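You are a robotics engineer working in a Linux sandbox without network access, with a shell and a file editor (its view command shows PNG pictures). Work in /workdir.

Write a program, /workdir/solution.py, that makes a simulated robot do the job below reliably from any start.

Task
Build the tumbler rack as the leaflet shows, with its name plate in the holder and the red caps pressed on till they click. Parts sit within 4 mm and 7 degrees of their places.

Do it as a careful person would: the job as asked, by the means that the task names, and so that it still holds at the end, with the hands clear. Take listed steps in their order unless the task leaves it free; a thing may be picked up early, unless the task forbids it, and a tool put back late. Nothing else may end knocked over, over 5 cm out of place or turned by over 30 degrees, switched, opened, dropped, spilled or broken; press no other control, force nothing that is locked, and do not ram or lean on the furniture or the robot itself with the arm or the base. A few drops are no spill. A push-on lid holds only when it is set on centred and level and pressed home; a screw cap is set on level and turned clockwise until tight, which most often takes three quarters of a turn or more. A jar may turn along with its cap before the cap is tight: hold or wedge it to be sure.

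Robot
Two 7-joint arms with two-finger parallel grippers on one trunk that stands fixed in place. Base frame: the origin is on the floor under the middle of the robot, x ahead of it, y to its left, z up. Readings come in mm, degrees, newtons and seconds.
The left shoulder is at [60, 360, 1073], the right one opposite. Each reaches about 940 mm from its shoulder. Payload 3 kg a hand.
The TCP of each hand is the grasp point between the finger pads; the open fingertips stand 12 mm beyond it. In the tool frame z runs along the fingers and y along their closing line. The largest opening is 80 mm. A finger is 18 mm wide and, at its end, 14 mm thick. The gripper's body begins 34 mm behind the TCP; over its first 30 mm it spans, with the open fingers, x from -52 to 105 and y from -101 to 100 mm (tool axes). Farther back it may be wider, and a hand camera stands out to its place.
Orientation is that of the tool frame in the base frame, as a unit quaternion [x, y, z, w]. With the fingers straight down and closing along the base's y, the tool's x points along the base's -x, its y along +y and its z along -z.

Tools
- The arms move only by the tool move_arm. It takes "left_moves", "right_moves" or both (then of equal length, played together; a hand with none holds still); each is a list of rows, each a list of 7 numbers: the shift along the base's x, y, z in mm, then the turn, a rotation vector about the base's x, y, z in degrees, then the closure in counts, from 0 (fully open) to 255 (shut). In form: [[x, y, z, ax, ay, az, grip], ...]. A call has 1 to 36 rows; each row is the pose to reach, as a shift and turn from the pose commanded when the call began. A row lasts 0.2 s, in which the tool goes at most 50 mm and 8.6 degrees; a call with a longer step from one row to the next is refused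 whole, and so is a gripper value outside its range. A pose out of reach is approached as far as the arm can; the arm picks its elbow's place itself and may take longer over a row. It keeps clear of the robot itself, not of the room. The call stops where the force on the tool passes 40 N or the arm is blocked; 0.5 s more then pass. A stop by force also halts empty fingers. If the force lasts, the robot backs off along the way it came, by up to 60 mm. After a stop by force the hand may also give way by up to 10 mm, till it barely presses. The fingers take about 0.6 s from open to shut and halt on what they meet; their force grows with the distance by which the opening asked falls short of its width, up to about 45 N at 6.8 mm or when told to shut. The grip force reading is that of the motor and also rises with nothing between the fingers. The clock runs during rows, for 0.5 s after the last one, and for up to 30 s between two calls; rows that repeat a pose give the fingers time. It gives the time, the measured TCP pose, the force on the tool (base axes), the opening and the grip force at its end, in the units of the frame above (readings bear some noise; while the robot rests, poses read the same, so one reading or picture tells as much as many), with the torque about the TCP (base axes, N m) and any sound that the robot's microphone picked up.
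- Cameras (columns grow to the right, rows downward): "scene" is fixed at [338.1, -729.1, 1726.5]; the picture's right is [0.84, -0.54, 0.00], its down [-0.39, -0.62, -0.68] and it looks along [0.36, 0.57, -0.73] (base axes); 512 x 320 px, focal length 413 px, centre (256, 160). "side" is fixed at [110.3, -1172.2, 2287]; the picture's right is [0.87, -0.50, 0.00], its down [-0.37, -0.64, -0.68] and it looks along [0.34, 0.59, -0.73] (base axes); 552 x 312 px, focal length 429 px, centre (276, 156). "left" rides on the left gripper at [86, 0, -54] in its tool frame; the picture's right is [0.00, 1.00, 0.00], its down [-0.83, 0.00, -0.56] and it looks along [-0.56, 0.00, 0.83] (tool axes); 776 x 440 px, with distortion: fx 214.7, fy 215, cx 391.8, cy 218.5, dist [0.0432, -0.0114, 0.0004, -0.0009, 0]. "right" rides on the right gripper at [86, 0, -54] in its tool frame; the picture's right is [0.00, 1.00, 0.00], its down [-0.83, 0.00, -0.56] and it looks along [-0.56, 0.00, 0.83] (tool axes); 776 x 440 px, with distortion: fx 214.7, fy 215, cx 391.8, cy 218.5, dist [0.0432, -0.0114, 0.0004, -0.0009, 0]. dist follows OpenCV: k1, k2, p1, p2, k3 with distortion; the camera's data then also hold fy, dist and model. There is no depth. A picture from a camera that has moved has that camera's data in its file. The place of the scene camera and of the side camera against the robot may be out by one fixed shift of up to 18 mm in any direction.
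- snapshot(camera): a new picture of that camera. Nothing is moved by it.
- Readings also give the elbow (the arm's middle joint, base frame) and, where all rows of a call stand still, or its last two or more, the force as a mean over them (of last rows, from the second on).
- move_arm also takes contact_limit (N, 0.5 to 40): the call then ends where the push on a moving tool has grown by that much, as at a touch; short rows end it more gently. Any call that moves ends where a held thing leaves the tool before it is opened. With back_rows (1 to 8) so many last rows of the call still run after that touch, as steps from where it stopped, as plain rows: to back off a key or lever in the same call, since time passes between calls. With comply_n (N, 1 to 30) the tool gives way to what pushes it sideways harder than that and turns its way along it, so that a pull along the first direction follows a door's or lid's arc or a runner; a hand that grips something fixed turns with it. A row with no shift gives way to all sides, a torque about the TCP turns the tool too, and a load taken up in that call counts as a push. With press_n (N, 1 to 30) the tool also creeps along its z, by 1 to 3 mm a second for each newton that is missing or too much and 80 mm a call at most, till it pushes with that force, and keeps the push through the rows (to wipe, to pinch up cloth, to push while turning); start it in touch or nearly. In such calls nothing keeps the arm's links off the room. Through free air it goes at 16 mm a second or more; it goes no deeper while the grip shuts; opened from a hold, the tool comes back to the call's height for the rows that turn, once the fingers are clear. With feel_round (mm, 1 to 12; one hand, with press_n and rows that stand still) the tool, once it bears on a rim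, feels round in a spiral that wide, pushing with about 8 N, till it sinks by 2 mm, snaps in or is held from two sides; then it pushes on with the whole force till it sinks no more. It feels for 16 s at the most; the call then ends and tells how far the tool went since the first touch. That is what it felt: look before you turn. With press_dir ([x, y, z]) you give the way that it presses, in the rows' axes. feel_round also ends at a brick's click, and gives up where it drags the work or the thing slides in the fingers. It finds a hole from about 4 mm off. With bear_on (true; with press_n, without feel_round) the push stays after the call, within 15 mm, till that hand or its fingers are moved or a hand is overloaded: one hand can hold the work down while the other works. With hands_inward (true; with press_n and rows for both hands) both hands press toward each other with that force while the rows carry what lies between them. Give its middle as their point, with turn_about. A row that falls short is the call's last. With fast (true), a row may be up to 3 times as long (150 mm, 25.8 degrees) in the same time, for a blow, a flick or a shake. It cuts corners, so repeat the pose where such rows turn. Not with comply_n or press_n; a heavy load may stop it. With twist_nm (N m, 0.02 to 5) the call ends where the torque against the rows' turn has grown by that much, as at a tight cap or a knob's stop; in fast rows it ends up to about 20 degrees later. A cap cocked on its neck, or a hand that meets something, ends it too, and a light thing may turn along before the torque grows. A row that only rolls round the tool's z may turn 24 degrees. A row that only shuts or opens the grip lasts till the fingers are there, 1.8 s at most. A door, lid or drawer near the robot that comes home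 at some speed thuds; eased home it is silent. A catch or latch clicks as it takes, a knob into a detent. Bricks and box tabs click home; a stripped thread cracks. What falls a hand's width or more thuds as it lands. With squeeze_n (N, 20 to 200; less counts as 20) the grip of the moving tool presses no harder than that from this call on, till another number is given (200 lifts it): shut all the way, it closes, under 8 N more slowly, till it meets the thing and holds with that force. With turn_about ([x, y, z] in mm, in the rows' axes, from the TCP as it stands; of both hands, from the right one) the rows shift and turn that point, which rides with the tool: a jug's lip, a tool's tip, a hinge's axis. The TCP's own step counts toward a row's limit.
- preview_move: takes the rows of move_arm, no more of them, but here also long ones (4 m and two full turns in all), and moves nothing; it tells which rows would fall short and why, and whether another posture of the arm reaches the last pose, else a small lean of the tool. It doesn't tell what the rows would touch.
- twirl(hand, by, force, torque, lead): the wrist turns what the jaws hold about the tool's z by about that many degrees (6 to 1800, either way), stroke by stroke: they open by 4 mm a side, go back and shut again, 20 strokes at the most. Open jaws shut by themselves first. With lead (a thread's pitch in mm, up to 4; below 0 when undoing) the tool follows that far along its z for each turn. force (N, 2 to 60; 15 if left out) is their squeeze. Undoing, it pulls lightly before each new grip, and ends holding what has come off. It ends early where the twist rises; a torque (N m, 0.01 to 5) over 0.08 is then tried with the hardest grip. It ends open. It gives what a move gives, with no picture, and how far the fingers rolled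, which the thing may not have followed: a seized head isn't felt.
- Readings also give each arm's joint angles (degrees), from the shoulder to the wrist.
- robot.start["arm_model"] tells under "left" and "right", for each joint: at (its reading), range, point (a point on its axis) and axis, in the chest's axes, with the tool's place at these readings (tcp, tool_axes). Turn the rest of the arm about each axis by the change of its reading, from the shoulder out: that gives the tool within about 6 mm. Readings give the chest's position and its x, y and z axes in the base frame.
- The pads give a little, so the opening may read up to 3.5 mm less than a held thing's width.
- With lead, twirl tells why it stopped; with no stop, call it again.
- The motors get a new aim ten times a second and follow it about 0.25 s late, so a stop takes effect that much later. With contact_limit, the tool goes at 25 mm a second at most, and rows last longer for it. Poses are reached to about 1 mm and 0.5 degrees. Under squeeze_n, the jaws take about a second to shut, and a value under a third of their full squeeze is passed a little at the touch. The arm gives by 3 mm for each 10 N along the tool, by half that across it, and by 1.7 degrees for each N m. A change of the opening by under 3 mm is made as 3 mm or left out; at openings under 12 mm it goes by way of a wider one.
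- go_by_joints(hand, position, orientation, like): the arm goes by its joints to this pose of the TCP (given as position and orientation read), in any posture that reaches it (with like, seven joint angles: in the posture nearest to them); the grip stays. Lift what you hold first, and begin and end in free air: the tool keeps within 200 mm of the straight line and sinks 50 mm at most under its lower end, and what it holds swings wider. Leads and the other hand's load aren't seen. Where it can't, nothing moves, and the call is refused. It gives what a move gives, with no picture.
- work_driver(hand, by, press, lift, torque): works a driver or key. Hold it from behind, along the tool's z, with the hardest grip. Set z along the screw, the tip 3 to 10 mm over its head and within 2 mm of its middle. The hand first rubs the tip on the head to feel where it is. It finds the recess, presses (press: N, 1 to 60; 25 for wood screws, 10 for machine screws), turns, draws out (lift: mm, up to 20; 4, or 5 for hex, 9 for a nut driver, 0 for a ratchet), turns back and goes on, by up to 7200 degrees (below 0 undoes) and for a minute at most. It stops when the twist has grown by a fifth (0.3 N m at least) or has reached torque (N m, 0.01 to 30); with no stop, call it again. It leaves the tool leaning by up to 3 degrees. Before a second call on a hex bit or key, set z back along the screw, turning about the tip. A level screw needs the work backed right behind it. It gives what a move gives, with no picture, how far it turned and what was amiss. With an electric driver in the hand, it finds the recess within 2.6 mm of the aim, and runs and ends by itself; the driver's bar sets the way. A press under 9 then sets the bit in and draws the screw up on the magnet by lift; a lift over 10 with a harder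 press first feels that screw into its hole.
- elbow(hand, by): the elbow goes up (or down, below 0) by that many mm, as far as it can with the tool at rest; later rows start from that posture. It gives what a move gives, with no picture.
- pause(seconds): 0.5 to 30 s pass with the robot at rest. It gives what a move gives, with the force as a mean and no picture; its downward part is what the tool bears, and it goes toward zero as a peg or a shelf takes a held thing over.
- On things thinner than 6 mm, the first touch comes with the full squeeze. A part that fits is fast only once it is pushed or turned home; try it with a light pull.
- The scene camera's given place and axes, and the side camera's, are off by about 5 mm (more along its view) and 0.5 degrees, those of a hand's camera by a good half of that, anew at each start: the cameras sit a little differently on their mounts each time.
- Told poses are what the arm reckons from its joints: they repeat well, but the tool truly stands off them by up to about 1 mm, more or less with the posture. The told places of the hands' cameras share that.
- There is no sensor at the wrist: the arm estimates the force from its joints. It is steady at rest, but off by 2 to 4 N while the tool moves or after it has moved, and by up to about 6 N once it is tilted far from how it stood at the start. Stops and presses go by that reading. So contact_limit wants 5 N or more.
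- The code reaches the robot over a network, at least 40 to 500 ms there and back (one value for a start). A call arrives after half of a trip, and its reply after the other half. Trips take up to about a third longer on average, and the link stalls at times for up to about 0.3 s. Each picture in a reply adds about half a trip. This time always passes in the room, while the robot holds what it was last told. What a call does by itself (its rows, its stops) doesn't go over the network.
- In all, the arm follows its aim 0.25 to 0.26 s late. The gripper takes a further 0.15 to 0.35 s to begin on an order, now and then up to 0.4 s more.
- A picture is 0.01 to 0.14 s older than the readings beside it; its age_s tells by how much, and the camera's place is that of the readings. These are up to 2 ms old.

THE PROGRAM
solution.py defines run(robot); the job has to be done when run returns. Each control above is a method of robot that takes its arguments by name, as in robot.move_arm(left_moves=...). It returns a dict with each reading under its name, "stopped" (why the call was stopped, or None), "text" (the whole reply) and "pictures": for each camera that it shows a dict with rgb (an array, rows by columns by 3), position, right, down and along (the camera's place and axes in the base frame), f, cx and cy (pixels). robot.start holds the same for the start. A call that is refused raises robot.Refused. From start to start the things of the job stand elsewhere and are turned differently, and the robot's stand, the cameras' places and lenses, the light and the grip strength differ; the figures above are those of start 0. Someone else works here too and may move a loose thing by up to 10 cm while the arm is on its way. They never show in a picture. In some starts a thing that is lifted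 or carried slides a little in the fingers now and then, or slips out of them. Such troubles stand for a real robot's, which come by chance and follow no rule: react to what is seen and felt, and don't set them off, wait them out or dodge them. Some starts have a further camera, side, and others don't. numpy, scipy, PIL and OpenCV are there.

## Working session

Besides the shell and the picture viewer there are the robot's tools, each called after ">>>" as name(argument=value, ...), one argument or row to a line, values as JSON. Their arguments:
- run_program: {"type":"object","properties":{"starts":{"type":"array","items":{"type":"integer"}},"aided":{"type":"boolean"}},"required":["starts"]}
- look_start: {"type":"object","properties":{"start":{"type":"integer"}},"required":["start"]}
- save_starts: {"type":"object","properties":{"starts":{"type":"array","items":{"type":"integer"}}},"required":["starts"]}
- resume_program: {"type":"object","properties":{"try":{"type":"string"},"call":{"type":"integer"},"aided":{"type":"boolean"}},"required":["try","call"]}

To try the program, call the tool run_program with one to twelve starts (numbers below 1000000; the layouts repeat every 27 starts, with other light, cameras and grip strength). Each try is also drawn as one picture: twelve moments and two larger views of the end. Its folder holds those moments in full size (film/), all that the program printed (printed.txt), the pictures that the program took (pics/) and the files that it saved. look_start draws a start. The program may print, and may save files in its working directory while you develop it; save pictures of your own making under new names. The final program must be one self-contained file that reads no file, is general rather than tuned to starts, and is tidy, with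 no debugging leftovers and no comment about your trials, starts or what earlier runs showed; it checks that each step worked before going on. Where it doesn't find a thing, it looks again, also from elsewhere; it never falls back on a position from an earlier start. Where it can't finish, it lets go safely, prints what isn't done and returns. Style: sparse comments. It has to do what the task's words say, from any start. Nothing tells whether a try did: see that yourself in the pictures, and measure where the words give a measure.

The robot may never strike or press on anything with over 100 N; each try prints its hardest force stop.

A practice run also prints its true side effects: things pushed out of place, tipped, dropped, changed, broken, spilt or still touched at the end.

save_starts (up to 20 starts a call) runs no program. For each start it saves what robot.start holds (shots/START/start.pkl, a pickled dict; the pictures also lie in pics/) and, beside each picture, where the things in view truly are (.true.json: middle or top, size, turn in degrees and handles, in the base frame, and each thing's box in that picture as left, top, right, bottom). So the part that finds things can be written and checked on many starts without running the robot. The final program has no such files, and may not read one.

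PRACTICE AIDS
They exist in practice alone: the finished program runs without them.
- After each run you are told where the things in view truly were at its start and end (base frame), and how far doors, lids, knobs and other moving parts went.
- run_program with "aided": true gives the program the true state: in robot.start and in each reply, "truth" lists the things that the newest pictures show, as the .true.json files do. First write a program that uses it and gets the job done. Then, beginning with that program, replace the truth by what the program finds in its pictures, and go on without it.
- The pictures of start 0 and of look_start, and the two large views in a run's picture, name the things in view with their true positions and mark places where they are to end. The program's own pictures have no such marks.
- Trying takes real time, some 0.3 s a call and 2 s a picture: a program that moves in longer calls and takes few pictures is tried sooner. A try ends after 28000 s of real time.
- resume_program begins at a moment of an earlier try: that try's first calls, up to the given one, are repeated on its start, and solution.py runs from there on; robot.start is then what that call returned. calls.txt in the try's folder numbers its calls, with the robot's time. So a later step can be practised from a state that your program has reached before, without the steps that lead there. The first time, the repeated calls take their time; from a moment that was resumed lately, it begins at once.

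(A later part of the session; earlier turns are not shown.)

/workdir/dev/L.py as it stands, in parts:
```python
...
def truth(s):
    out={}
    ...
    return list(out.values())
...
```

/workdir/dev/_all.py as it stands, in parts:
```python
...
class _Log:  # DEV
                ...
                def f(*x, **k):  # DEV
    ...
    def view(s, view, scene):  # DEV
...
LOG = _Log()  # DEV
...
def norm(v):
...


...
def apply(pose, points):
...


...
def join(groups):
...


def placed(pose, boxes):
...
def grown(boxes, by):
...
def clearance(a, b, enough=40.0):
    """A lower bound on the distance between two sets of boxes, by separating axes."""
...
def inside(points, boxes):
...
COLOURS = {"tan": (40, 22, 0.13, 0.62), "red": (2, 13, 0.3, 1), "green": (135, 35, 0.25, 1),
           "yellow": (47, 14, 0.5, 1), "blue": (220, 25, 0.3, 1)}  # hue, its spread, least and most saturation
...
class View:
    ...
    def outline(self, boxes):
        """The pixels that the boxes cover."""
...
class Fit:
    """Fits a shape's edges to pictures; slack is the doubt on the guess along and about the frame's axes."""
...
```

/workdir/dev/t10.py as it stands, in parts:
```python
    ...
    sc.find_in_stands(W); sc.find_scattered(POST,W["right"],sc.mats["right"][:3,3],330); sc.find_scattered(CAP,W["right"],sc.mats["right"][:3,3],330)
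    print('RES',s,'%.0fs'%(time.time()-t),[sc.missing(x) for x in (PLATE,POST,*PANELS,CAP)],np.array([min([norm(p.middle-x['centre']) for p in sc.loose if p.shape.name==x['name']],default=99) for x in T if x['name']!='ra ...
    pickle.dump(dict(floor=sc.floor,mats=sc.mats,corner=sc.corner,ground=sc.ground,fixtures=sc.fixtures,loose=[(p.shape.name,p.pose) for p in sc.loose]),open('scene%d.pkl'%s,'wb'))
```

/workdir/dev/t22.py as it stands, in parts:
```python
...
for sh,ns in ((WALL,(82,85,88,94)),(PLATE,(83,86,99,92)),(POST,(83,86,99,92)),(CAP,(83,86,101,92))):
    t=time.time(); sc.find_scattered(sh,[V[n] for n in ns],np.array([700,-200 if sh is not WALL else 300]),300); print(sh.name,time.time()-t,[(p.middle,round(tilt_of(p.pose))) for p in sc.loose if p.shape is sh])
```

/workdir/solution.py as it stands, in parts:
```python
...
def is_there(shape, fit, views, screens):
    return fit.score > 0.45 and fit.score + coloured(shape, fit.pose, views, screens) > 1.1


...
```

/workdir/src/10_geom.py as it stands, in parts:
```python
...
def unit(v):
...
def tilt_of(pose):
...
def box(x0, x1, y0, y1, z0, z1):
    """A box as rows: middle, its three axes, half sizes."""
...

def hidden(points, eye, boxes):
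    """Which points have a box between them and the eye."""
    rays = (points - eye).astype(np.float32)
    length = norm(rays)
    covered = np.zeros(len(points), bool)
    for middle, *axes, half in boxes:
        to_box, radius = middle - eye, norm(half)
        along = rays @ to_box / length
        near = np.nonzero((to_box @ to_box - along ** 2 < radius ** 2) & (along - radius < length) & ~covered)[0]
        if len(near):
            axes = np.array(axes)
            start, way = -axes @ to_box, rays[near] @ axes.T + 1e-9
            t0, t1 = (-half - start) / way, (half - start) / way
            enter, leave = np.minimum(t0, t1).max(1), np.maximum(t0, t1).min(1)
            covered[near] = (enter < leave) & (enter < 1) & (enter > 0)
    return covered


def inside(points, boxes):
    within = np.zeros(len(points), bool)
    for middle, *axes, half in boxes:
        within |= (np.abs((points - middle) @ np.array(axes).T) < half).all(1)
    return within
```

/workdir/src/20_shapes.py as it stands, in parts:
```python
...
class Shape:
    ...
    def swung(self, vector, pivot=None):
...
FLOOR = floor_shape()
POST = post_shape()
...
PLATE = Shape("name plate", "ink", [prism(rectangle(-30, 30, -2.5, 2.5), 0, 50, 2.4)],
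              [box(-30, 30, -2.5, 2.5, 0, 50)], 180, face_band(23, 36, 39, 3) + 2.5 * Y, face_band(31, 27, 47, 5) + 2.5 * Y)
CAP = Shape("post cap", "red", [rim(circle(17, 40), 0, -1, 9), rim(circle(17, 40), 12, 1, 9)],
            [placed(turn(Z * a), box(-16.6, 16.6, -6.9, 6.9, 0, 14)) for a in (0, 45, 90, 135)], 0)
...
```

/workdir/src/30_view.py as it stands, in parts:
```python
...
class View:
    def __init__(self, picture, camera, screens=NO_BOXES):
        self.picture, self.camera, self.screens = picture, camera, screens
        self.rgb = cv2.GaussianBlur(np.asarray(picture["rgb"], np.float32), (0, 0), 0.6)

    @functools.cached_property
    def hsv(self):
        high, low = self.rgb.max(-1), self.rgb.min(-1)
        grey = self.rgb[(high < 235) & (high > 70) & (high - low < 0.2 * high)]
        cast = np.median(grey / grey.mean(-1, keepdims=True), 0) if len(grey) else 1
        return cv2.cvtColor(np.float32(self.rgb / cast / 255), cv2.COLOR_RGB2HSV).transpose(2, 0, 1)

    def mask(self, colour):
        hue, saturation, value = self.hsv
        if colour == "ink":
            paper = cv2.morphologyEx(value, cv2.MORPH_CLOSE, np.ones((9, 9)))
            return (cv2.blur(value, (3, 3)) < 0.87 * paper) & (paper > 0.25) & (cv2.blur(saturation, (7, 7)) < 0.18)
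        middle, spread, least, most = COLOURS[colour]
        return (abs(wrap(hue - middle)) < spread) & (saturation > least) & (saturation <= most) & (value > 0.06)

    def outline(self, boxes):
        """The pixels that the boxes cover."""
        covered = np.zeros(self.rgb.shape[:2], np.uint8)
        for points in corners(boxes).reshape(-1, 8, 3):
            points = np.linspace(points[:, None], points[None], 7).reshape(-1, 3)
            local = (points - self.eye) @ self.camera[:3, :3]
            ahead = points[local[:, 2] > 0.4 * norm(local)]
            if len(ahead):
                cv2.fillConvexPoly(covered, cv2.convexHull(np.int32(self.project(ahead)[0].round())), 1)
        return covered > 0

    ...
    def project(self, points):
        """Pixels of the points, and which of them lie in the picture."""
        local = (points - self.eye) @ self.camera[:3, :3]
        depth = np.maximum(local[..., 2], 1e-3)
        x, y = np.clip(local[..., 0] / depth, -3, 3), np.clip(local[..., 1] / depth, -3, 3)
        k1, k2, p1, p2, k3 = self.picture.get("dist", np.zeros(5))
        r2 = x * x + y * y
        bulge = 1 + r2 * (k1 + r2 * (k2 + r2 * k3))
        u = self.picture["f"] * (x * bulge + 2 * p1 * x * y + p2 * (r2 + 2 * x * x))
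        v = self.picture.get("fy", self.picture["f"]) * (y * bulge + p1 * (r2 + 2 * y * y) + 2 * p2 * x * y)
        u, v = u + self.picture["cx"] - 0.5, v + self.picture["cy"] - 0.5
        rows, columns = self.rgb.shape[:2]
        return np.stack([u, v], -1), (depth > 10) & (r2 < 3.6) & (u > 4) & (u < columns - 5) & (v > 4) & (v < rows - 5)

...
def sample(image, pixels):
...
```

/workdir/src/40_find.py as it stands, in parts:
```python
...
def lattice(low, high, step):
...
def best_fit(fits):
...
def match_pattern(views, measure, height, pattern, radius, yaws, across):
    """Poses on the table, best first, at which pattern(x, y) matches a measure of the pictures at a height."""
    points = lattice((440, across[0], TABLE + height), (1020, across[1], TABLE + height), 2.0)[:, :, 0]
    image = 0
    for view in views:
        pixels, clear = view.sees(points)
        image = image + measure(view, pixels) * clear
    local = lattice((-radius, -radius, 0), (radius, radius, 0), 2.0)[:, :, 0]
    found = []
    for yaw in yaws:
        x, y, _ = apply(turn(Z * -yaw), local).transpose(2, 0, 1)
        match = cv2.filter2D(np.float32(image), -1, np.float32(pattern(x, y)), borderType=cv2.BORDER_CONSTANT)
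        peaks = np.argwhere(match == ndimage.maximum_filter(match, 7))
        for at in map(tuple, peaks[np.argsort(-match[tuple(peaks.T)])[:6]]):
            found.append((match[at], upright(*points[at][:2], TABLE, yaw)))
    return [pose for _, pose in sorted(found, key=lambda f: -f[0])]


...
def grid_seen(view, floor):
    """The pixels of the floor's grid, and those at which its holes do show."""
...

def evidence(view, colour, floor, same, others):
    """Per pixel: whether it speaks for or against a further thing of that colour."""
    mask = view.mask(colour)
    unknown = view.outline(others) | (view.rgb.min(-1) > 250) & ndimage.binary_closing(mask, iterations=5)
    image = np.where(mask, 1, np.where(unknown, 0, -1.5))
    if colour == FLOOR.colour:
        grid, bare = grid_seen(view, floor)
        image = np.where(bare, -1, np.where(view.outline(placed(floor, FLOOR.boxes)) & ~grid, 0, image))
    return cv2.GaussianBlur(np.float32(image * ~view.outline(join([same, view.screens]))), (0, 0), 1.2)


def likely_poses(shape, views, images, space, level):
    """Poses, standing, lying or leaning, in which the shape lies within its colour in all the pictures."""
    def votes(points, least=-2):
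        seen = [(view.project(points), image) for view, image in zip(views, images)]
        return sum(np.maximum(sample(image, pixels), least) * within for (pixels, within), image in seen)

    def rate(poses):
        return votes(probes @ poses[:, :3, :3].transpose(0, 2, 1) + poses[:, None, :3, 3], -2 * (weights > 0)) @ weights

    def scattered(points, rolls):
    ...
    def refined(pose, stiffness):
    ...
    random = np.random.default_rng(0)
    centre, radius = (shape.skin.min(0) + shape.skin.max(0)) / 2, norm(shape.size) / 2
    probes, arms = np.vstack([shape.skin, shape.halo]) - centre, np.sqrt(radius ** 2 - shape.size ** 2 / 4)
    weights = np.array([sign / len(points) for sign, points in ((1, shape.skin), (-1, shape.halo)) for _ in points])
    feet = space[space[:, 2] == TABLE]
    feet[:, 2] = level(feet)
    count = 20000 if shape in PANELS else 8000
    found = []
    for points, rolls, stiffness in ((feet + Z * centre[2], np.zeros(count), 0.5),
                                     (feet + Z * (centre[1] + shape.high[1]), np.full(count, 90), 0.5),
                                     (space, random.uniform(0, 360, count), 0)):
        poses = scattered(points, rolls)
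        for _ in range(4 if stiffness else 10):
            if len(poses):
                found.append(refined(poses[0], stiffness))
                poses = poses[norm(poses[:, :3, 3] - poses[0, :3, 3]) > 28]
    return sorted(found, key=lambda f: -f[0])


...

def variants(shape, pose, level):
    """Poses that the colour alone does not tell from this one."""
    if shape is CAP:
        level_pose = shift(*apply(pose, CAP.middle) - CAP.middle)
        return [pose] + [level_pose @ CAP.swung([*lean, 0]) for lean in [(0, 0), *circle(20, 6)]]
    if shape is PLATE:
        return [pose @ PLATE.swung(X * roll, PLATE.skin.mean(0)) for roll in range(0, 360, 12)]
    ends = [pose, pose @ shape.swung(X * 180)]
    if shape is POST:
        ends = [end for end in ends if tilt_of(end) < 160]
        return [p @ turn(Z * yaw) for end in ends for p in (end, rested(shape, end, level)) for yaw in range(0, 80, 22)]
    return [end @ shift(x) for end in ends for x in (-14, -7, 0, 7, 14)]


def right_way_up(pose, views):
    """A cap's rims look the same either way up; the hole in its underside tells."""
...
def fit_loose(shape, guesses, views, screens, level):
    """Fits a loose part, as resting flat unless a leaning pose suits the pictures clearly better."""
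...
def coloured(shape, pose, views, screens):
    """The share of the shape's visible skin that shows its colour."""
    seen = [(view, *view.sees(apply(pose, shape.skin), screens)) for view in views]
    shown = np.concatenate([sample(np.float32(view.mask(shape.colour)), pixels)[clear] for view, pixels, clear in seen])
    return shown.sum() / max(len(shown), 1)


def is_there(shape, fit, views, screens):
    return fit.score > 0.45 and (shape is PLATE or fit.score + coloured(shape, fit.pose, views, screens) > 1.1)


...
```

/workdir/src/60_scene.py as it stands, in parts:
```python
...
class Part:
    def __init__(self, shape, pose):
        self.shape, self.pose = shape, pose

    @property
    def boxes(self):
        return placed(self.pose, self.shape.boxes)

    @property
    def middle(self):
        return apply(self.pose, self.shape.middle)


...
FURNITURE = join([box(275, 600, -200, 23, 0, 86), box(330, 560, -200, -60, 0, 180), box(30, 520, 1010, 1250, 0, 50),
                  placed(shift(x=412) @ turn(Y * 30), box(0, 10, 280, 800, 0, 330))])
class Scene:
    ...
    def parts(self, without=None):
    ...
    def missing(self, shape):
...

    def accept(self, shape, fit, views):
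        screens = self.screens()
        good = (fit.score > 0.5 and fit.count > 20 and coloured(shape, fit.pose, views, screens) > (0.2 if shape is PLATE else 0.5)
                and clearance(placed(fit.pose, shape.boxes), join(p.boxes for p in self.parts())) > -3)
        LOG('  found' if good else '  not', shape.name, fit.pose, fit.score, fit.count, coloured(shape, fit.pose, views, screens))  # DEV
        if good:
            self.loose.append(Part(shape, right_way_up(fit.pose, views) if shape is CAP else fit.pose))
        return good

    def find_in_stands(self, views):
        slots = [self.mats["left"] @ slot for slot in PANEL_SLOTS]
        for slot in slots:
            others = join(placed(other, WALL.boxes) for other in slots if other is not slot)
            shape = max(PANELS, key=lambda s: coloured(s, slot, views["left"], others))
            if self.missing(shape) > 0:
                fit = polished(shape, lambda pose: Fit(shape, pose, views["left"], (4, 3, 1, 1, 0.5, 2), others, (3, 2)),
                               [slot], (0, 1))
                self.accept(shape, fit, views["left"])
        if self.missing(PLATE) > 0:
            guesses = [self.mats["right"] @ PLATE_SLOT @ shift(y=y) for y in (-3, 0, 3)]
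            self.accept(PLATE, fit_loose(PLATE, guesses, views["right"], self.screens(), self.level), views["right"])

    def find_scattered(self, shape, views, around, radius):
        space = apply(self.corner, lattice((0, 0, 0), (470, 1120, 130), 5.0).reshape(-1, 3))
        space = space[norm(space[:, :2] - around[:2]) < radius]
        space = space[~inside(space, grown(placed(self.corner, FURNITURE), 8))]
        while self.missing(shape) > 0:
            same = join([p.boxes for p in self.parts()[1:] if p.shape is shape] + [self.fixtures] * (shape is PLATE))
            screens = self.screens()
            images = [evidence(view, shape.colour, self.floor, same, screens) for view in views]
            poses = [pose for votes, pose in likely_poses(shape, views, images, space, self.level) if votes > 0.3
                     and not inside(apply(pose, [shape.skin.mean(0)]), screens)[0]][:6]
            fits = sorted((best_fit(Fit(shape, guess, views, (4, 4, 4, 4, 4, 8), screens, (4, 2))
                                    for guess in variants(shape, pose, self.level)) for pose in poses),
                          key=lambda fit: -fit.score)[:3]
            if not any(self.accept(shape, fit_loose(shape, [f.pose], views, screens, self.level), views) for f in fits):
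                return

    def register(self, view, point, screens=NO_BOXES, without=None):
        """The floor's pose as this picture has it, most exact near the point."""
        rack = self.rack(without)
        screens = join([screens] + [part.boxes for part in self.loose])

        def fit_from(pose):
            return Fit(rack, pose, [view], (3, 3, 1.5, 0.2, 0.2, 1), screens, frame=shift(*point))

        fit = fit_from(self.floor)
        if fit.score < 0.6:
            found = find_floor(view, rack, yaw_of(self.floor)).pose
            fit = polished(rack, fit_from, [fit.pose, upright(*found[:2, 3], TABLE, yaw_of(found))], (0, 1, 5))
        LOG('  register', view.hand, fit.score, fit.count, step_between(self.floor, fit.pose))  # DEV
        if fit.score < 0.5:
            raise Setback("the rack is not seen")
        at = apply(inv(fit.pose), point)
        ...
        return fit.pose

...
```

```bash
cd /workdir; python3 - <<'E'
p='src/40_find.py'; s=open(p).read()
s=s.replace('''    found = []
    for points, rolls, stiffness in''','''    for points, rolls, stiffness in''')
s=s.replace('''        poses = scattered(points, rolls)
        for _ in range(4 if stiffness else 10):
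            if len(poses):
                found.append(refined(poses[0], stiffness))
                poses = poses[norm(poses[:, :3, 3] - poses[0, :3, 3]) > 28]
    return sorted(found, key=lambda f: -f[0])
''','''        poses, found = scattered(points, rolls), []
        while len(poses) and len(found) < (4 if stiffness else 8):
            found.append(refined(poses[0], stiffness))
            poses = poses[norm(poses[:, :3, 3] - poses[0, :3, 3]) > 28]
        yield [pose for rating, pose in sorted(found, key=lambda f: -f[0]) if rating > 0.2]
''')
s=s.replace('"""Poses, standing, lying or leaning, in which','"""Lists of poses (standing, lying, leaning) in which')
s=s.replace('''def evidence(view, colour, floor, same, others):''','''def evidence(view, colour, floor, same, others, backdrop):''')
s=s.replace("image = np.where(mask, 1, np.where(unknown, 0, -1.5))","image = np.where(mask, 1 - 0.75 * view.outline(backdrop), np.where(unknown, 0, -1.5))")
s=s.replace('''that shows its colour."""
''','''that shows its colour."""
    if shape.colour not in COLOURS:
        return 0.5
''')
s=s.replace("fit.score > 0.45 and (shape is PLATE or fit.score + coloured(shape, fit.pose, views, screens) > 1.1)","fit.score > 0.45 and fit.score + coloured(shape, fit.pose, views, screens) > 1.1")
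open(p,'w').write(s)
p='src/60_scene.py'; s=open(p).read()
a=s.index('    def accept(self'); b=s.index('    def find_in_stands(self')
s=s[:a]+'''    def has_room(self, shape, pose, slack):
        return clearance(placed(pose, shape.boxes), join([self.ground] + [part.boxes for part in self.parts()])) > -slack

    def accept(self, shape, fit, views):
        good = fit.score > 0.5 and fit.count > 30 and is_there(shape, fit, views, self.screens()) and self.has_room(shape, fit.pose, 4)
        LOG('  found' if good else '  not', shape.name, fit.pose, fit.score, fit.count, coloured(shape, fit.pose, views, self.screens()))  # DEV
        if good:
            self.loose.append(Part(shape, right_way_up(fit.pose, views) if shape is CAP else fit.pose))
        return good

'''+s[b:]
a=s.index('    def find_scattered(self'); b=s.index('    def register(self')
s=s[:a]+'''    def find_scattered(self, shape, views, around, radius):
        furniture = placed(self.corner, FURNITURE)
        space = apply(self.corner, lattice((0, 0, 0), (470, 1120, 130), 5.0).reshape(-1, 3))
        space = space[norm(space[:, :2] - around[:2]) < radius]
        space = space[~inside(space, grown(furniture, [8, 8, 50]))]
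        while self.missing(shape) > 0:
            same = join([p.boxes for p in self.parts()[1:] if p.shape is shape] + [self.fixtures] * (shape is PLATE))
            screens = self.screens()
            images = [evidence(view, shape.colour, self.floor, same, screens, furniture) for view in views]
            poses = [pose for group in likely_poses(shape, views, images, space, self.level)
                     for pose in [p for p in group if self.has_room(shape, p, shape.size[2] / 2)
                                  and coloured(shape, p, views, screens) > 0.4][:2]]
            fits = [best_fit(Fit(shape, guess, views, (4, 4, 4, 4, 4, 8), screens, (4, 2))
                             for guess in variants(shape, pose, self.level)) for pose in poses]
            fits = sorted((fit for fit in fits if fit.count > 30 and self.has_room(shape, fit.pose, 8)), key=lambda fit: -fit.score)
            if not any(self.accept(shape, fit_loose(shape, [f.pose], views, screens, self.level), views) for f in fits[:3]):
                return

'''+s[b:]
open(p,'w').write(s)
E
cd dev; sed -i 's/,\[(p.middle,round(tilt_of(p.pose))) for p in sc.loose if p.shape is sh\]//' t22.py; cat > reg.sh <<'E'
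cd /workdir/dev; python3 -c "import L"; export OMP_NUM_THREADS=1 OPENBLAS_NUM_THREADS=1
(python3 t10.py 0 4 9 11 13 16 > /tmp/a.txt & sleep 1;  python3 t10.py 17 18 19 21 23 24  > /tmp/b.txt; wait); cat /tmp/a.txt /tmp/b.txt | grep -e RES -e " not" | sed 's/\. */ /g'
E
python3 t22.py | cut -c1-150; sh reg.sh; grep -A14 "START 9" /tmp/a.txt;  python3 -c "
from L import *
print([(t['name'],t['centre']) for t in truth(9) if t['centre'][1]>100])"
```

```text
  found rack wall [778.59 301.05 829.37] yaw 160.9 tilt 90.3 0.80 928 0.98
rack wall 6.102960109710693
  not name plate [ 681.08 -175.99  789.59] yaw -178.3 tilt 123.9 0.44 489 0.50
name plate 8.544076919555664
  found corner post [985.04 -25.1  753.82] yaw -87.1 tilt 89.9 0.76 618 0.92
  found corner post [ 788.3  -158.77  763.  ] yaw -86.7 tilt 93.4 0.81 615 0.91
corner post 10.598392724990845
  found post cap [ 676.18 -247.73  756.26] yaw 15.2 tilt 26.5 0.92 152 0.99
  found post cap [ 737.98 -150.63  749.54] yaw -0.9 tilt 29.2 0.86 133 0.94
post cap 8.786695957183838
RES 0 24s [0, 2, 0, 0, 0, 0] [127 1 1 113 1 1 0 0 0 1 2 1 0 0 1 ] [17] [23]
RES 4 26s [0, 0, 0, 0, 0, 0] [1 2 0 2 2 1 1 1 1 1 2 1 1 2 1 ] [] []
  not lower divider [767 85 333 33 747 94] yaw -1 6 tilt 1 8 0 40 436 0 90
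  not rack wall [765 64 416 76 749 26] yaw -3 2 tilt 2 6 0 45 444 0 81
  not post cap [ 823 13 -456 89  871 32] yaw -17 9 tilt 15 7 0 47 105 0 42
  not post cap [ 832 32 -523 47  738 76] yaw 17 8 tilt 13 5 0 71 18 0 00
RES 9 26s [0, 0, 1, 1, 0, 1] [  1 1 1 1 1 30 1 1 31 1 1 0 1 1 140 ] [24] []
  not post cap [ 817 24 -431 57  739 97] yaw -0 2 tilt 0 0 0 39 67 0 05
RES 11 28s [0, 0, 0, 0, 0, 1] [ 3 5 4 3 1 3 1 0 1 1 1 1 2 80 1 ] [3, 18] []
RES 13 23s [0, 0, 0, 0, 0, 0] [0 1 2 2 2 2 2 2 2 2 2 1 1 1 1 ] [] []
  not post cap [ 832 26 -466 58  739 93] yaw 17 4 tilt 0 0 0 52 56 0 05
  not post cap [ 831 47 -528 5   737 27] yaw -1 1 tilt 17 1 0 72 21 0 00
RES 16 26s [0, 0, 0, 0, 0, 1] [ 3 2 15 2 2 2 3 3 2 2 2 2 2 3 3 ] [180, 15] [16]
RES 17 26s [0, 0, 0, 0, 0, 0] [1 1 1 1 1 0 1 0 1 0 1 1 1 1 1 ] [] []
RES 18 26s [0, 0, 0, 0, 0, 0] [3 2 2 3 2 3 2 2 2 2 1 3 2 2 2 ] [] []
  not post cap [ 819 91 -444 2   754 12] yaw -92 9 tilt 180 0 0 52 85 0 00
  not post cap [ 823 93 -454 53  739 8 ] yaw -14 6 tilt 0 0 0 54 64 0 00
RES 19 23s [0, 0, 0, 0, 0, 1] [  1 1 1 1 1 1 1 1 2 1 1 1 1 123 0 ] [] []
RES 21 25s [0, 0, 0, 0, 0, 0] [1 2 0 1 1 1 2 1 1 1 2 1 0 0 0 ] [21, 22] [24]
RES 23 25s [0, 0, 0, 0, 0, 0] [1 1 1 1 0 0 0 0 0 0 0 0 1 1 1 ] [15] [21]
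RES 24 25s [0, 0, 0, 0, 0, 0] [1 1 1 1 1 1 1 1 2 2 1 1 1 1 1 ] [17] []
START 9
holder [2.42 0.17 0.01 0.01]
mat [767.31 339.45 739.99] yaw -3.2 tilt 0.0 0.44
mat [ 778.3  -285.29  739.87] yaw -2.5 tilt 0.0 0.73
  found upper divider [762.29 240.67 748.3 ] yaw -3.2 tilt 0.1 0.71 421 0.99
  found upper divider [763.98 271.59 748.44] yaw -3.2 tilt 0.1 0.59 494 0.85
  found lower divider [765.08 302.64 748.58] yaw -3.2 tilt 0.3 0.59 579 0.89
  not lower divider [767.85 333.33 747.94] yaw -1.6 tilt 1.8 0.40 436 0.90
  found rack wall [768.68 364.3  749.13] yaw -3.3 tilt 0.1 0.66 459 0.61
  found rack wall [770.8  396.43 748.92] yaw -3.2 tilt 0.8 0.65 464 0.99
  not rack wall [765.64 416.76 749.26] yaw -3.2 tilt 2.6 0.45 444 0.81
  found rack wall [773.84 454.55 749.21] yaw -3.1 tilt 1.8 0.64 388 0.92
  found name plate [ 688.84 -281.71  747.92] yaw 87.5 tilt 0.1 0.80 285 0.50
  found corner post [ 865.21 -382.65  749.27] yaw 177.5 tilt 0.2 0.77 506 0.97
  found corner post [ 873.2  -196.55  748.87] yaw -92.1 tilt 0.0 0.79 396 0.96
[('rack wall', [774.0, 457.0, 788.0]), ('rack wall', [773.0, 426.0, 788.0]), ('rack wall', [771.0, 395.0, 788.0]), ('rack wall', [769.0, 364.0, 788.0]), ('lower divider', [767.0, 333.0, 787.0]), ('upper divider', [764.0, 272.0, 787.0]), ('lower divider', [766.0, 303.0, 787.0]), ('upper divider', [762.0, 241.0, 787.0])]
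```

```bash
cd /workdir; python3 - <<'E'
p='src/10_geom.py'; s=open(p).read()
a=s.index('def hidden('); b=s.index('def inside(')
s=s[:a]+'''def free_sight(eye, rays, boxes):
    """How far each unit ray from the eye goes before it meets a box."""
    free = np.full(len(rays), 5000, np.float32)
    for middle, *axes, half in boxes:
        to_box, axes = middle - eye, np.array(axes)
        tangent = to_box @ to_box - half @ half
        near = np.nonzero(rays @ to_box > (np.sqrt(tangent) if tangent > 0 else -np.inf))[0]
        if len(near):
            start, way = -axes @ to_box, rays[near] @ axes.T + 1e-9
            t0, t1 = (-half - start) / way, (half - start) / way
            enter, leave = np.minimum(t0, t1).max(1), np.maximum(t0, t1).min(1)
            free[near] = np.minimum(free[near], np.where((enter < leave) & (enter > 0), enter, np.inf))
    return free


def hidden(points, eye, boxes):
    return free_sight(eye, unit(points - eye), boxes) < norm(points - eye)


'''+s[b:]
open(p,'w').write(s)

p='src/30_view.py'; s=open(p).read()
a=s.index('    def outline('); b=s.index('    @property\n    def eye')
s=s[:a]+'''    @functools.cached_property
    def rays(self):
        """Unit rays in the camera's frame, one for each block of 2 x 2 pixels."""
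        picture = self.picture
        lens = np.array([[picture["f"], 0, picture["cx"]], [0, picture["fy"], picture["cy"]], [0, 0, 1.0]])
        pixels = np.mgrid[1:self.rgb.shape[0]:2, 1:self.rgb.shape[1]:2][::-1].reshape(2, -1).T.astype(float)
        flat = cv2.undistortPoints(pixels[:, None].copy(), lens, np.array(picture["dist"]))[:, 0]
        return unit(np.c_[flat, np.ones(len(flat))])

    def distances(self, boxes):
        """Per pixel, the distance to the nearest of the boxes."""
        rows, columns = self.rgb.shape[:2]
        free = free_sight(self.eye, self.rays @ self.camera[:3, :3].T, boxes).reshape(rows // 2, -1)
        return cv2.resize(free, (columns, rows), interpolation=cv2.INTER_NEAREST)

'''+s[b:]
s=s.replace('self.picture.get("dist", np.zeros(5))','self.picture["dist"]').replace('self.picture.get("fy", self.picture["f"])','self.picture["fy"]')
open(p,'w').write(s)

p='src/40_find.py'; s=open(p).read()
a=s.index('def evidence('); b=s.index('def likely_poses(')
s=s[:a]+'''def evidence(view, colour, floor, same, screens):
    """Per pixel: whether it speaks for or against a further thing of that colour, and up to what distance."""
    mask = view.mask(colour)
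    image = np.where(mask, view.distances(grown(same, 1)) > 2000, -1.5)
    image[(view.rgb.min(-1) > 250) & ndimage.binary_closing(mask, iterations=5) & ~mask] = 0
    if colour == FLOOR.colour:
        grid, bare = grid_seen(view, floor)
        image[(view.distances(placed(floor, grown(FLOOR.boxes, 1))) < 2000) & ~grid] = 0
        image[bare] = -1
    return np.dstack([cv2.GaussianBlur(np.float32(image), (0, 0), 1.2), view.distances(join([view.screens, screens])) + 6])


'''+s[b:]
s=s.replace('''        seen = [(view.project(points), image) for view, image in zip(views, images)]
        return sum(np.maximum(sample(image, pixels), least) * within for (pixels, within), image in seen)
''','''        total = 0
        for view, image in zip(views, images):
            pixels, within = view.project(points)
            vote, limit = np.moveaxis(sample(image, pixels), -1, 0)
            total = total + np.maximum(vote, least) * within * (norm(points - view.eye) < limit)
        return total
''')
open(p,'w').write(s)

p='src/60_scene.py'; s=open(p).read()
s=s.replace("same, screens, furniture)","same, screens)")
s=s.replace('''        furniture = placed(self.corner, FURNITURE)
''','').replace("grown(furniture, [8, 8, 50])","grown(placed(self.corner, FURNITURE), [8, 8, 50])")
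s=s.replace('''            if not any(self.accept(shape, fit_loose(shape, [f.pose], views, screens, self.level), views) for f in fits[:3]):
''','''            finals = (best_fit(fit_loose(shape, [end], views, screens, self.level) for end in either_end(shape, fit.pose))
                      for fit in fits[:3])
            if not any(self.accept(shape, fit, views) for fit in finals):
''')
open(p,'w').write(s)

p='src/40_find.py'; s=open(p).read()
s=s.replace('''def variants(''','''def either_end(shape, pose):
    ends = [pose] if shape in (CAP, PLATE) else [pose, pose @ shape.swung(X * 180, Z * (58 if shape is POST else 39))]
    return [end for end in ends if shape is not POST or tilt_of(end) < 165]


def variants(''')
s=s.replace('''    ends = [pose, pose @ shape.swung(X * 180)]
    if shape is POST:
        ends = [end for end in ends if tilt_of(end) < 160]
''','''    ends = either_end(shape, pose)
    if shape is POST:
''')
open(p,'w').write(s)
E
cd dev; sed -i "s/ | sed 's.*//; s/-e \" not\"/-e \" not\" -e Error/" reg.sh; sed -i 's/\]).round(0),/]).round(0).astype(int),/' t10.py;  python3 t22.py | cut -c1-150; sh reg.sh
```

```text
  found rack wall [778.59 301.05 829.41] yaw -19.1 tilt 90.3 0.80 922 0.98
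rack wall 7.4372968673706055
  not name plate [ 566.56 -110.23  777.79] yaw -97.2 tilt 48.1 0.53 296 0.50
name plate 5.238275527954102
  found corner post [869.19 -30.84 753.79] yaw -87.2 tilt 89.9 0.84 550 0.90
  found corner post [ 788.36 -158.76  762.96] yaw 93.4 tilt 93.4 0.81 615 0.91
corner post 10.961642503738403
  found post cap [ 676.33 -247.98  756.19] yaw -155.0 tilt 27.9 0.90 153 1.00
  found post cap [ 737.96 -150.74  749.58] yaw -0.9 tilt 29.4 0.85 134 0.94
post cap 6.711326599121094
RES 0 27s [0, 0, 0, 0, 0, 0] [0 1 1 1 1 1 0 0 0 1 2 1 0 0 1] [23, 16] [23]
RES 4 26s [0, 0, 0, 0, 0, 0] [1 2 0 2 2 1 1 1 1 1 2 1 1 2 1] [] []
  not lower divider [767.85 333.33 747.94] yaw -1.6 tilt 1.8 0.40 436 0.90
  not rack wall [765.64 416.76 749.26] yaw -3.2 tilt 2.6 0.45 444 0.81
RES 9 25s [0, 0, 1, 1, 0, 1] [  1   1   1   1   1  30   1   1  31   1   1   0   1   0 140] [24] []
RES 11 27s [0, 0, 0, 0, 0, 1] [ 3  5  4  3  1  3  1  0  1  1  1  1  2 80  1] [3, 18] []
RES 13 24s [0, 0, 0, 0, 0, 0] [0 1 2 2 2 2 2 2 2 2 2 1 1 1 1] [] []
RES 16 24s [0, 0, 0, 0, 0, 0] [3 2 2 2 2 2 3 3 2 2 2 2 2 2 2] [15] [16]
RES 17 24s [0, 0, 0, 0, 0, 0] [1 1 1 1 1 0 1 0 1 0 1 1 1 1 1] [] []
RES 18 27s [0, 0, 0, 0, 0, 0] [3 2 2 3 2 3 2 2 2 2 1 3 2 2 2] [] []
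RES 19 23s [0, 0, 0, 0, 0, 1] [  1   1   1   1   1   1   1   1   2   1   1   1   1 123   0] [] []
RES 21 26s [0, 0, 0, 0, 0, 0] [1 2 1 1 1 1 2 1 1 1 2 1 0 0 0] [20, 26] [24]
RES 23 26s [0, 0, 0, 0, 0, 0] [1 1 1 1 0 0 0 0 0 0 0 0 1 1 1] [15] [21]
RES 24 24s [0, 0, 0, 0, 0, 0] [1 1 1 1 1 1 1 1 2 2 1 1 1 1 1] [19] []
```

```bash
cd /workdir && ls && wc -l src/*.py && cat mk.sh && cat src/00_head.py src/01_dev.py src/10_geom.py src/20_shapes.py
```

```text
__pycache__
cfg.json
dev
mk.sh
pics
resume.pkl
runs
shots
solution.py
src
start0
up.py
v
   26 src/00_head.py
   34 src/01_dev.py
  144 src/10_geom.py
  134 src/20_shapes.py
  162 src/30_view.py
  267 src/40_find.py
  134 src/50_arms.py
  211 src/60_scene.py
  117 src/70_plan.py
  283 src/80_build.py
 1512 total
#!/bin/sh
cd /workdir; cat src/[0-9]*.py $1 > solution.py; python3 -m py_compile solution.py
"""Builds the tumbler rack: name plate, posts, walls, lower and upper dividers, caps.

Lengths are in mm and angles in degrees; poses are 4x4 matrices in the base frame.
"""
import collections
import functools
import heapq
import itertools

import cv2
import numpy as np
from scipy import ndimage
from scipy.optimize import least_squares
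from scipy.spatial.transform import Rotation

X, Y, Z = np.eye(3)
TABLE = 740.0
HANDS = ("right", "left")
OTHER = {"left": "right", "right": "left"}
SIDE = {"left": 1, "right": -1}


class Setback(Exception):
    """A step did not work out; it may be tried again after a new look."""


import pickle, time, os  # DEV
np.set_printoptions(suppress=True, precision=1, linewidth=200)  # DEV
class _Log:  # DEV
    n = 0; t0 = time.time(); file = None; robot = None  # DEV
    def start(s, robot):  # DEV
        s.file = open('log.txt', 'w'); s.calls = 0  # DEV
        class Counted:  # DEV
            def __getattr__(c, name):  # DEV
                a = getattr(robot, name)  # DEV
                if not callable(a) or name == 'Refused': return a  # DEV
                def f(*x, **k):  # DEV
                    s.calls += 1; return a(*x, **k)  # DEV
                return f  # DEV
        return Counted()  # DEV
    def move(s, arms, batch, options):  # DEV
        r = arms.reading  # DEV
        extra = [l for l in r['text'].split('\n') if not l.startswith(('left_', 'right_', 'chest', 'time_s', 'left joints', 'right joints', 'stops so'))]  # DEV
        for h, p in batch.items():  # DEV
            s('      #%d t%.0f' % (s.calls, r['time_s']), h[0], len(p), p[-1][:3, 3], lean_and_heading(h, p[-1])[[0, 1, 3]].round(), 'err', step_between(p[-1], arms.tool(h)), 'F', arms.force(h), 'gap', arms.gap(h), 'q', np.round(r[h + '_joint angles']).astype(int), options or '', ' | '.join(e[:200] for e in extra))  # DEV
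    def state(s, scene):  # DEV
        d = {k: v for k, v in scene.__dict__.items() if k not in ('arms', 'seats', 'loose')}  # DEV
        return dict(d, loose=[(p.shape.name, p.pose) for p in scene.loose], filled=[q.filled for q in scene.seats])  # DEV
    def restore(s, scene, d):  # DEV
        d = dict(d); names = {q.shape.name: q.shape for q in scene.seats}  # DEV
        for q, f in zip(scene.seats, d.pop('filled')): q.filled = f  # DEV
        scene.loose = [Part(names[n], p) for n, p in d.pop('loose')]; scene.__dict__.update(d)  # DEV
    def view(s, view, scene):  # DEV
        s('      view #%d' % s.calls, view.hand)  # DEV
        pickle.dump(dict(hand=view.hand, tool=view.tool, camera=view.camera, screens=view.screens, gap=scene.arms.gap(view.hand), picture={k: v for k, v in view.picture.items() if k != 'rgb'}, state=s.state(scene)), open('v%03d.pkl' % s.calls, 'wb'))  # DEV
    def mark(s, scene):  # DEV
        pickle.dump(s.state(scene), open('m%03d.pkl' % s.calls, 'wb')); s('MARK', s.calls, '%.0f s real' % (time.time() - s.t0))  # DEV
    def __call__(s, *a):  # DEV
        print(*['%.2f' % x if isinstance(x, (float, np.floating)) else ('%s yaw %.1f tilt %.1f' % (x[:3, 3], yaw_of(x), tilt_of(x)) if getattr(x, 'shape', 0) == (4, 4) else x) for x in a], flush=True, file=s.file)  # DEV
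LOG = _Log()  # DEV
# ---------------------------------------------------------------- geometry

def norm(v):
    return np.linalg.norm(v, axis=-1)


def unit(v):
    v = np.asarray(v, float)
    return v / np.maximum(norm(v), 1e-9)[..., None]


def shift(x=0.0, y=0.0, z=0.0):
    pose = np.eye(4)
    pose[:3, 3] = x, y, z
    return pose


def turn(vector):
    pose = np.eye(4)
    pose[:3, :3] = cv2.Rodrigues(np.radians(np.asarray(vector, float)))[0]
    return pose


def upright(x, y, z, yaw=0.0):
    return shift(x, y, z) @ turn(Z * yaw)


def inv(pose):
    back = np.eye(4)
    back[:3, :3] = pose[:3, :3].T
    back[:3, 3] = -pose[:3, :3].T @ pose[:3, 3]
    return back


def apply(pose, points):
    return np.asarray(points, float) @ pose[:3, :3].T + pose[:3, 3]


def moved(pose, step):
    """The pose shifted by step[:3] and turned about its own origin by step[3:]."""
    new = pose.copy()
    new[:3, 3] += step[:3]
    if len(step) > 3:
        new[:3, :3] = turn(step[3:6])[:3, :3] @ pose[:3, :3]
    return new


def step_between(a, b):
    spin = Rotation.from_matrix(b[:3, :3] @ a[:3, :3].T).as_rotvec(degrees=True)
    return np.r_[b[:3, 3] - a[:3, 3], spin]


def yaw_of(pose):
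    return np.degrees(np.arctan2(pose[1, 0], pose[0, 0]))


def tilt_of(pose):
    return np.degrees(np.arccos(np.clip(pose[2, 2], -1, 1)))


def wrap(angle, period=360.0):
    return (angle + period / 2) % period - period / 2


def tool_at(point, heading=0.0, pitch=0.0):
    """A tool pose with the camera facing along heading and the fingers pitched that way."""
    return upright(*point, heading) @ turn(Y * (180 - pitch))


def box(x0, x1, y0, y1, z0, z1):
    """A box as rows: middle, its three axes, half sizes."""
    low, high = np.array([x0, y0, z0], float), np.array([x1, y1, z1], float)
    return np.vstack([(low + high) / 2, np.eye(3), np.abs(high - low) / 2])[None]


NO_BOXES = np.zeros((0, 5, 3))
CORNERS = np.array(list(itertools.product((-1, 1), repeat=3)), float)


def join(groups):
    return np.concatenate([NO_BOXES, *groups])


def placed(pose, boxes):
    new = boxes.copy()
    new[:, :4] = boxes[:, :4] @ pose[:3, :3].T
    new[:, 0] += pose[:3, 3]
    return new


def grown(boxes, by):
    new = boxes.copy()
    new[:, 4] += by
    return new


def corners(boxes):
    return (boxes[:, None, 0] + (CORNERS * boxes[:, None, 4]) @ boxes[:, 1:4]).reshape(-1, 3)


def clearance(a, b, enough=40.0):
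    """A lower bound on the distance between two sets of boxes, by separating axes."""
    span_a = np.einsum("nij,ni->nj", np.abs(a[:, 1:4]), a[:, 4])
    span_b = np.einsum("nij,ni->nj", np.abs(b[:, 1:4]), b[:, 4])
    apart = (np.abs(a[:, None, 0] - b[None, :, 0]) - span_a[:, None] - span_b[None]).max(-1)
    i, j = np.nonzero(apart < enough)
    if not len(i):
        return enough
    a, b = a[i], b[j]
    between = b[:, 0] - a[:, 0]
    crossed = np.cross(a[:, 1:4, None], b[:, None, 1:4]).reshape(-1, 9, 3)
    axes = unit(np.concatenate([a[:, 1:4], b[:, 1:4], crossed + 1e-6, between[:, None] + 1e-6], 1))
    gap = np.abs(np.einsum("nkj,nj->nk", axes, between))
    for one in (a, b):
        gap -= np.einsum("nki,ni->nk", np.abs(axes @ one[:, 1:4].transpose(0, 2, 1)), one[:, 4])
    return min(enough, np.maximum(gap.max(1), apart[i, j]).min())


def free_sight(eye, rays, boxes):
    """How far each unit ray from the eye goes before it meets a box."""
    free = np.full(len(rays), 5000, np.float32)
    for middle, *axes, half in boxes:
        to_box, axes = middle - eye, np.array(axes)
        tangent = to_box @ to_box - half @ half
        near = np.nonzero(rays @ to_box > (np.sqrt(tangent) if tangent > 0 else -np.inf))[0]
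        if len(near):
            start, way = -axes @ to_box, rays[near] @ axes.T + 1e-9
            t0, t1 = (-half - start) / way, (half - start) / way
            enter, leave = np.minimum(t0, t1).max(1), np.maximum(t0, t1).min(1)
            free[near] = np.minimum(free[near], np.where((enter < leave) & (enter > 0), enter, np.inf))
    return free


def hidden(points, eye, boxes):
    return free_sight(eye, unit(points - eye), boxes) < norm(points - eye)


def inside(points, boxes):
    within = np.zeros(len(points), bool)
    for middle, *axes, half in boxes:
        within |= (np.abs((points - middle) @ np.array(axes).T) < half).all(1)
    return within


# ---------------------------------------------------------------- the parts
# Each part has its origin in the middle of its underside. An edge sample is a row of
# point, tangent, the normals of its two faces, and 1 where the first face is the brighter.

POST_PITCH, NOTCH, GRID = 118.0, 118.0 / 3, 216 / 11
FLOOR_TOP, TENON, POST_TOP, PEG_TOP = 24.0, 18.0, 98.0, 107.0
MAT_TOP = 8.0


def edge(a, b, first, second, spacing, brighter=0):
    a, b = np.array(a, float), np.array(b, float)
    count = max(1, int(norm(b - a) / spacing))
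    points = a + (b - a) * ((np.arange(count) + 1) / (count + 1))[:, None]
    return np.hstack([points, np.tile(np.r_[unit(b - a), unit(first), unit(second), brighter], (count, 1))])


def rim(outline, z, facing, spacing, brighter=0):
    """The edges round a level face; the outline has the face on its left."""
    rows = []
    for a, b in zip(outline, np.roll(outline, -1, 0)):
        outward = np.cross([b[0] - a[0], b[1] - a[1], 0], Z)
        rows.append(edge([*a, z], [*b, z], Z * facing, outward, spacing, brighter))
    return np.vstack(rows)


def ribs(outline, z0, z1, spacing):
    rows = []
    for a, b, c in zip(np.roll(outline, 1, 0), np.array(outline), np.roll(outline, -1, 0)):
        before, after = np.cross([*(b - a), 0], Z), np.cross([*(c - b), 0], Z)
        if np.cross(before, after)[2] > 0:
            rows.append(edge([*b, z0], [*b, z1], before, after, spacing))
    return np.vstack(rows)


def prism(outline, z0, z1, spacing):
    return np.vstack([rim(outline, z0, -1, spacing), rim(outline, z1, 1, spacing), ribs(outline, z0, z1, spacing)])


def rectangle(x0, x1, y0, y1):
    return [(x0, y0), (x1, y0), (x1, y1), (x0, y1)]


def square(half, x=0.0, y=0.0):
    return rectangle(x - half, x + half, y - half, y + half)


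def circle(radius, count):
    angles = np.arange(count) * 2 * np.pi / count
    return np.c_[np.cos(angles), np.sin(angles)] * radius / np.cos(np.pi / count)


def fourfold(points):
    return [(x * c - y * s, x * s + y * c) for c, s in ((1, 0), (0, 1), (-1, 0), (0, -1)) for x, y in points]


def placed_edges(pose, edges):
    new = edges.copy()
    new[:, :12] = (edges[:, :12].reshape(-1, 3) @ pose[:3, :3].T).reshape(-1, 12)
    new[:, :3] += pose[:3, 3]
    return new


class Shape:
    """Edges to fit, boxes to keep clear of, skin points that show the colour and halo points that do not."""

    def __init__(self, name, colour, edges, boxes, period=360, skin=None, halo=np.zeros((0, 3))):
        self.name, self.colour, self.period, self.halo = name, colour, period, halo
        self.edges, self.boxes = np.vstack(edges), join(boxes)
        self.low, self.high = corners(self.boxes).min(0), corners(self.boxes).max(0)
        self.middle, self.size = (self.low + self.high) / 2, self.high - self.low
        some = self.edges[np.linspace(0, len(self.edges) - 1, 48).astype(int)]
        self.skin = some[:, :3] - some[:, 6:9] - some[:, 9:12] if skin is None else skin

    def swung(self, vector, pivot=None):
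        pivot = self.middle if pivot is None else pivot
        return shift(*pivot) @ turn(vector) @ shift(*-pivot)


def face_band(half, z0, z1, spacing):
    return apply(turn(X * 90), rim(rectangle(-half, half, z0, z1), 0, 1, spacing)[:, :3])


def floor_shape():
    bars = np.arange(-6, 7) * GRID
    gaps = [(max(a + 3, -108), min(b - 3, 108)) for a, b in zip(bars, bars[1:])]
    holes = [rectangle(*u, *v) for u in gaps for v in gaps if min(abs(sum(u)), abs(sum(v))) < 200]
    holes += [square(8.9, *at) for at in square(POST_PITCH)]
    edges = [rim(hole[::-1], FLOOR_TOP, 1, 8, 1) for hole in holes] + [rim(square(135), FLOOR_TOP, 1, 14)]
    return Shape("rack floor", "tan", edges, [box(-135, 135, -135, 135, 0, FLOOR_TOP), HOLDER.boxes])


def post_shape():
    def section(groove):
        return fourfold([(14, -14), (14, -groove), (8, -groove), (8, groove), (14, groove)])
    edges = [rim(section(5.9), POST_TOP, 1, 2.5), rim(section(3.9), TENON, -1, 3), rim(circle(4, 12), PEG_TOP, 1, 9),
             ribs(section(3.9), TENON, POST_TOP - 3, 5), ribs(square(8), 3, TENON, 4)]
    boxes = [box(-14, 14, -14, 14, TENON, POST_TOP), box(-8, 8, -8, 8, 0, TENON), box(-5, 5, -5, 5, POST_TOP, PEG_TOP)]
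    return Shape("corner post", "tan", edges, boxes, 90)


def panel_shape(name, colour, half_outline, thickness, window_top, boxes):
    outline = half_outline + [(-x, z) for x, z in half_outline[::-1]]
    half = thickness / 2
    edges = [rim(outline, side * half, side, 5) for side in (-1, 1)] + [ribs(outline, -half, half, 1.6)]
    for x in np.add.outer([-75.3, 0, 75.3], [-21, -7, 7, 21]).ravel():
        edges += [rim(rectangle(x - 3, x + 3, 12, window_top)[::-1], side * half, side, 20) for side in (-1, 1)]
    return Shape(name, colour, [placed_edges(turn(X * 90), np.vstack(edges))], boxes, 180,
                 face_band(105, 3, 75, 14), face_band(max(outline)[0] + 6, -7, 85, 20))


def notch(mouth, bottom):
    lead = mouth + 3.5 * np.sign(bottom - mouth)
    side = [(5.2, mouth), (3.2, lead), (3.2, bottom)]
    return [(NOTCH + x, z) for x, z in side] + [(NOTCH - x, z) for x, z in side[::-1]]


DIVIDER_END = [(112, 0), (114, 3.5), (114, 59), (124, 59), (126, 62), (126, 78)]
DIVIDER_BOXES = [box(-114, 114, -2.5, 2.5, 0, 59), box(-126, 126, -2.5, 2.5, 59, 78)]
HOLDER = Shape("holder", "tan", [rim(rectangle(-146, -138, -31, 31)[::-1], FLOOR_TOP, 1, 3, 1)],
               [box(-149, -135, -34, 34, 0, FLOOR_TOP)])
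FLOOR = floor_shape()
POST = post_shape()
WALL = panel_shape("rack wall", "green", [(107, 0), (109, 3.5), (109, 79)] + notch(79, 57), 6, 63,
                   [box(-109, 109, -3, 3, 0, 79)])
LOWER = panel_shape("lower divider", "yellow", DIVIDER_END + notch(78, 38), 5, 62, DIVIDER_BOXES)
UPPER = panel_shape("upper divider", "blue", notch(0, 40)[::-1] + DIVIDER_END, 5, 62, DIVIDER_BOXES)
PLATE = Shape("name plate", "ink", [prism(rectangle(-30, 30, -2.5, 2.5), 0, 50, 2.4)],
              [box(-30, 30, -2.5, 2.5, 0, 50)], 180, face_band(23, 36, 39, 3) + 2.5 * Y, face_band(31, 27, 47, 5) + 2.5 * Y)
CAP = Shape("post cap", "red", [rim(circle(17, 40), 0, -1, 9), rim(circle(17, 40), 12, 1, 9)],
            [placed(turn(Z * a), box(-16.6, 16.6, -6.9, 6.9, 0, 14)) for a in (0, 45, 90, 135)], 0)
MAT = Shape("mat", None, [prism(rectangle(-149, 149, -129, 129), 0, MAT_TOP, 6)], [box(-149, 149, -129, 129, 0, MAT_TOP)])
PANELS = (WALL, LOWER, UPPER)
```

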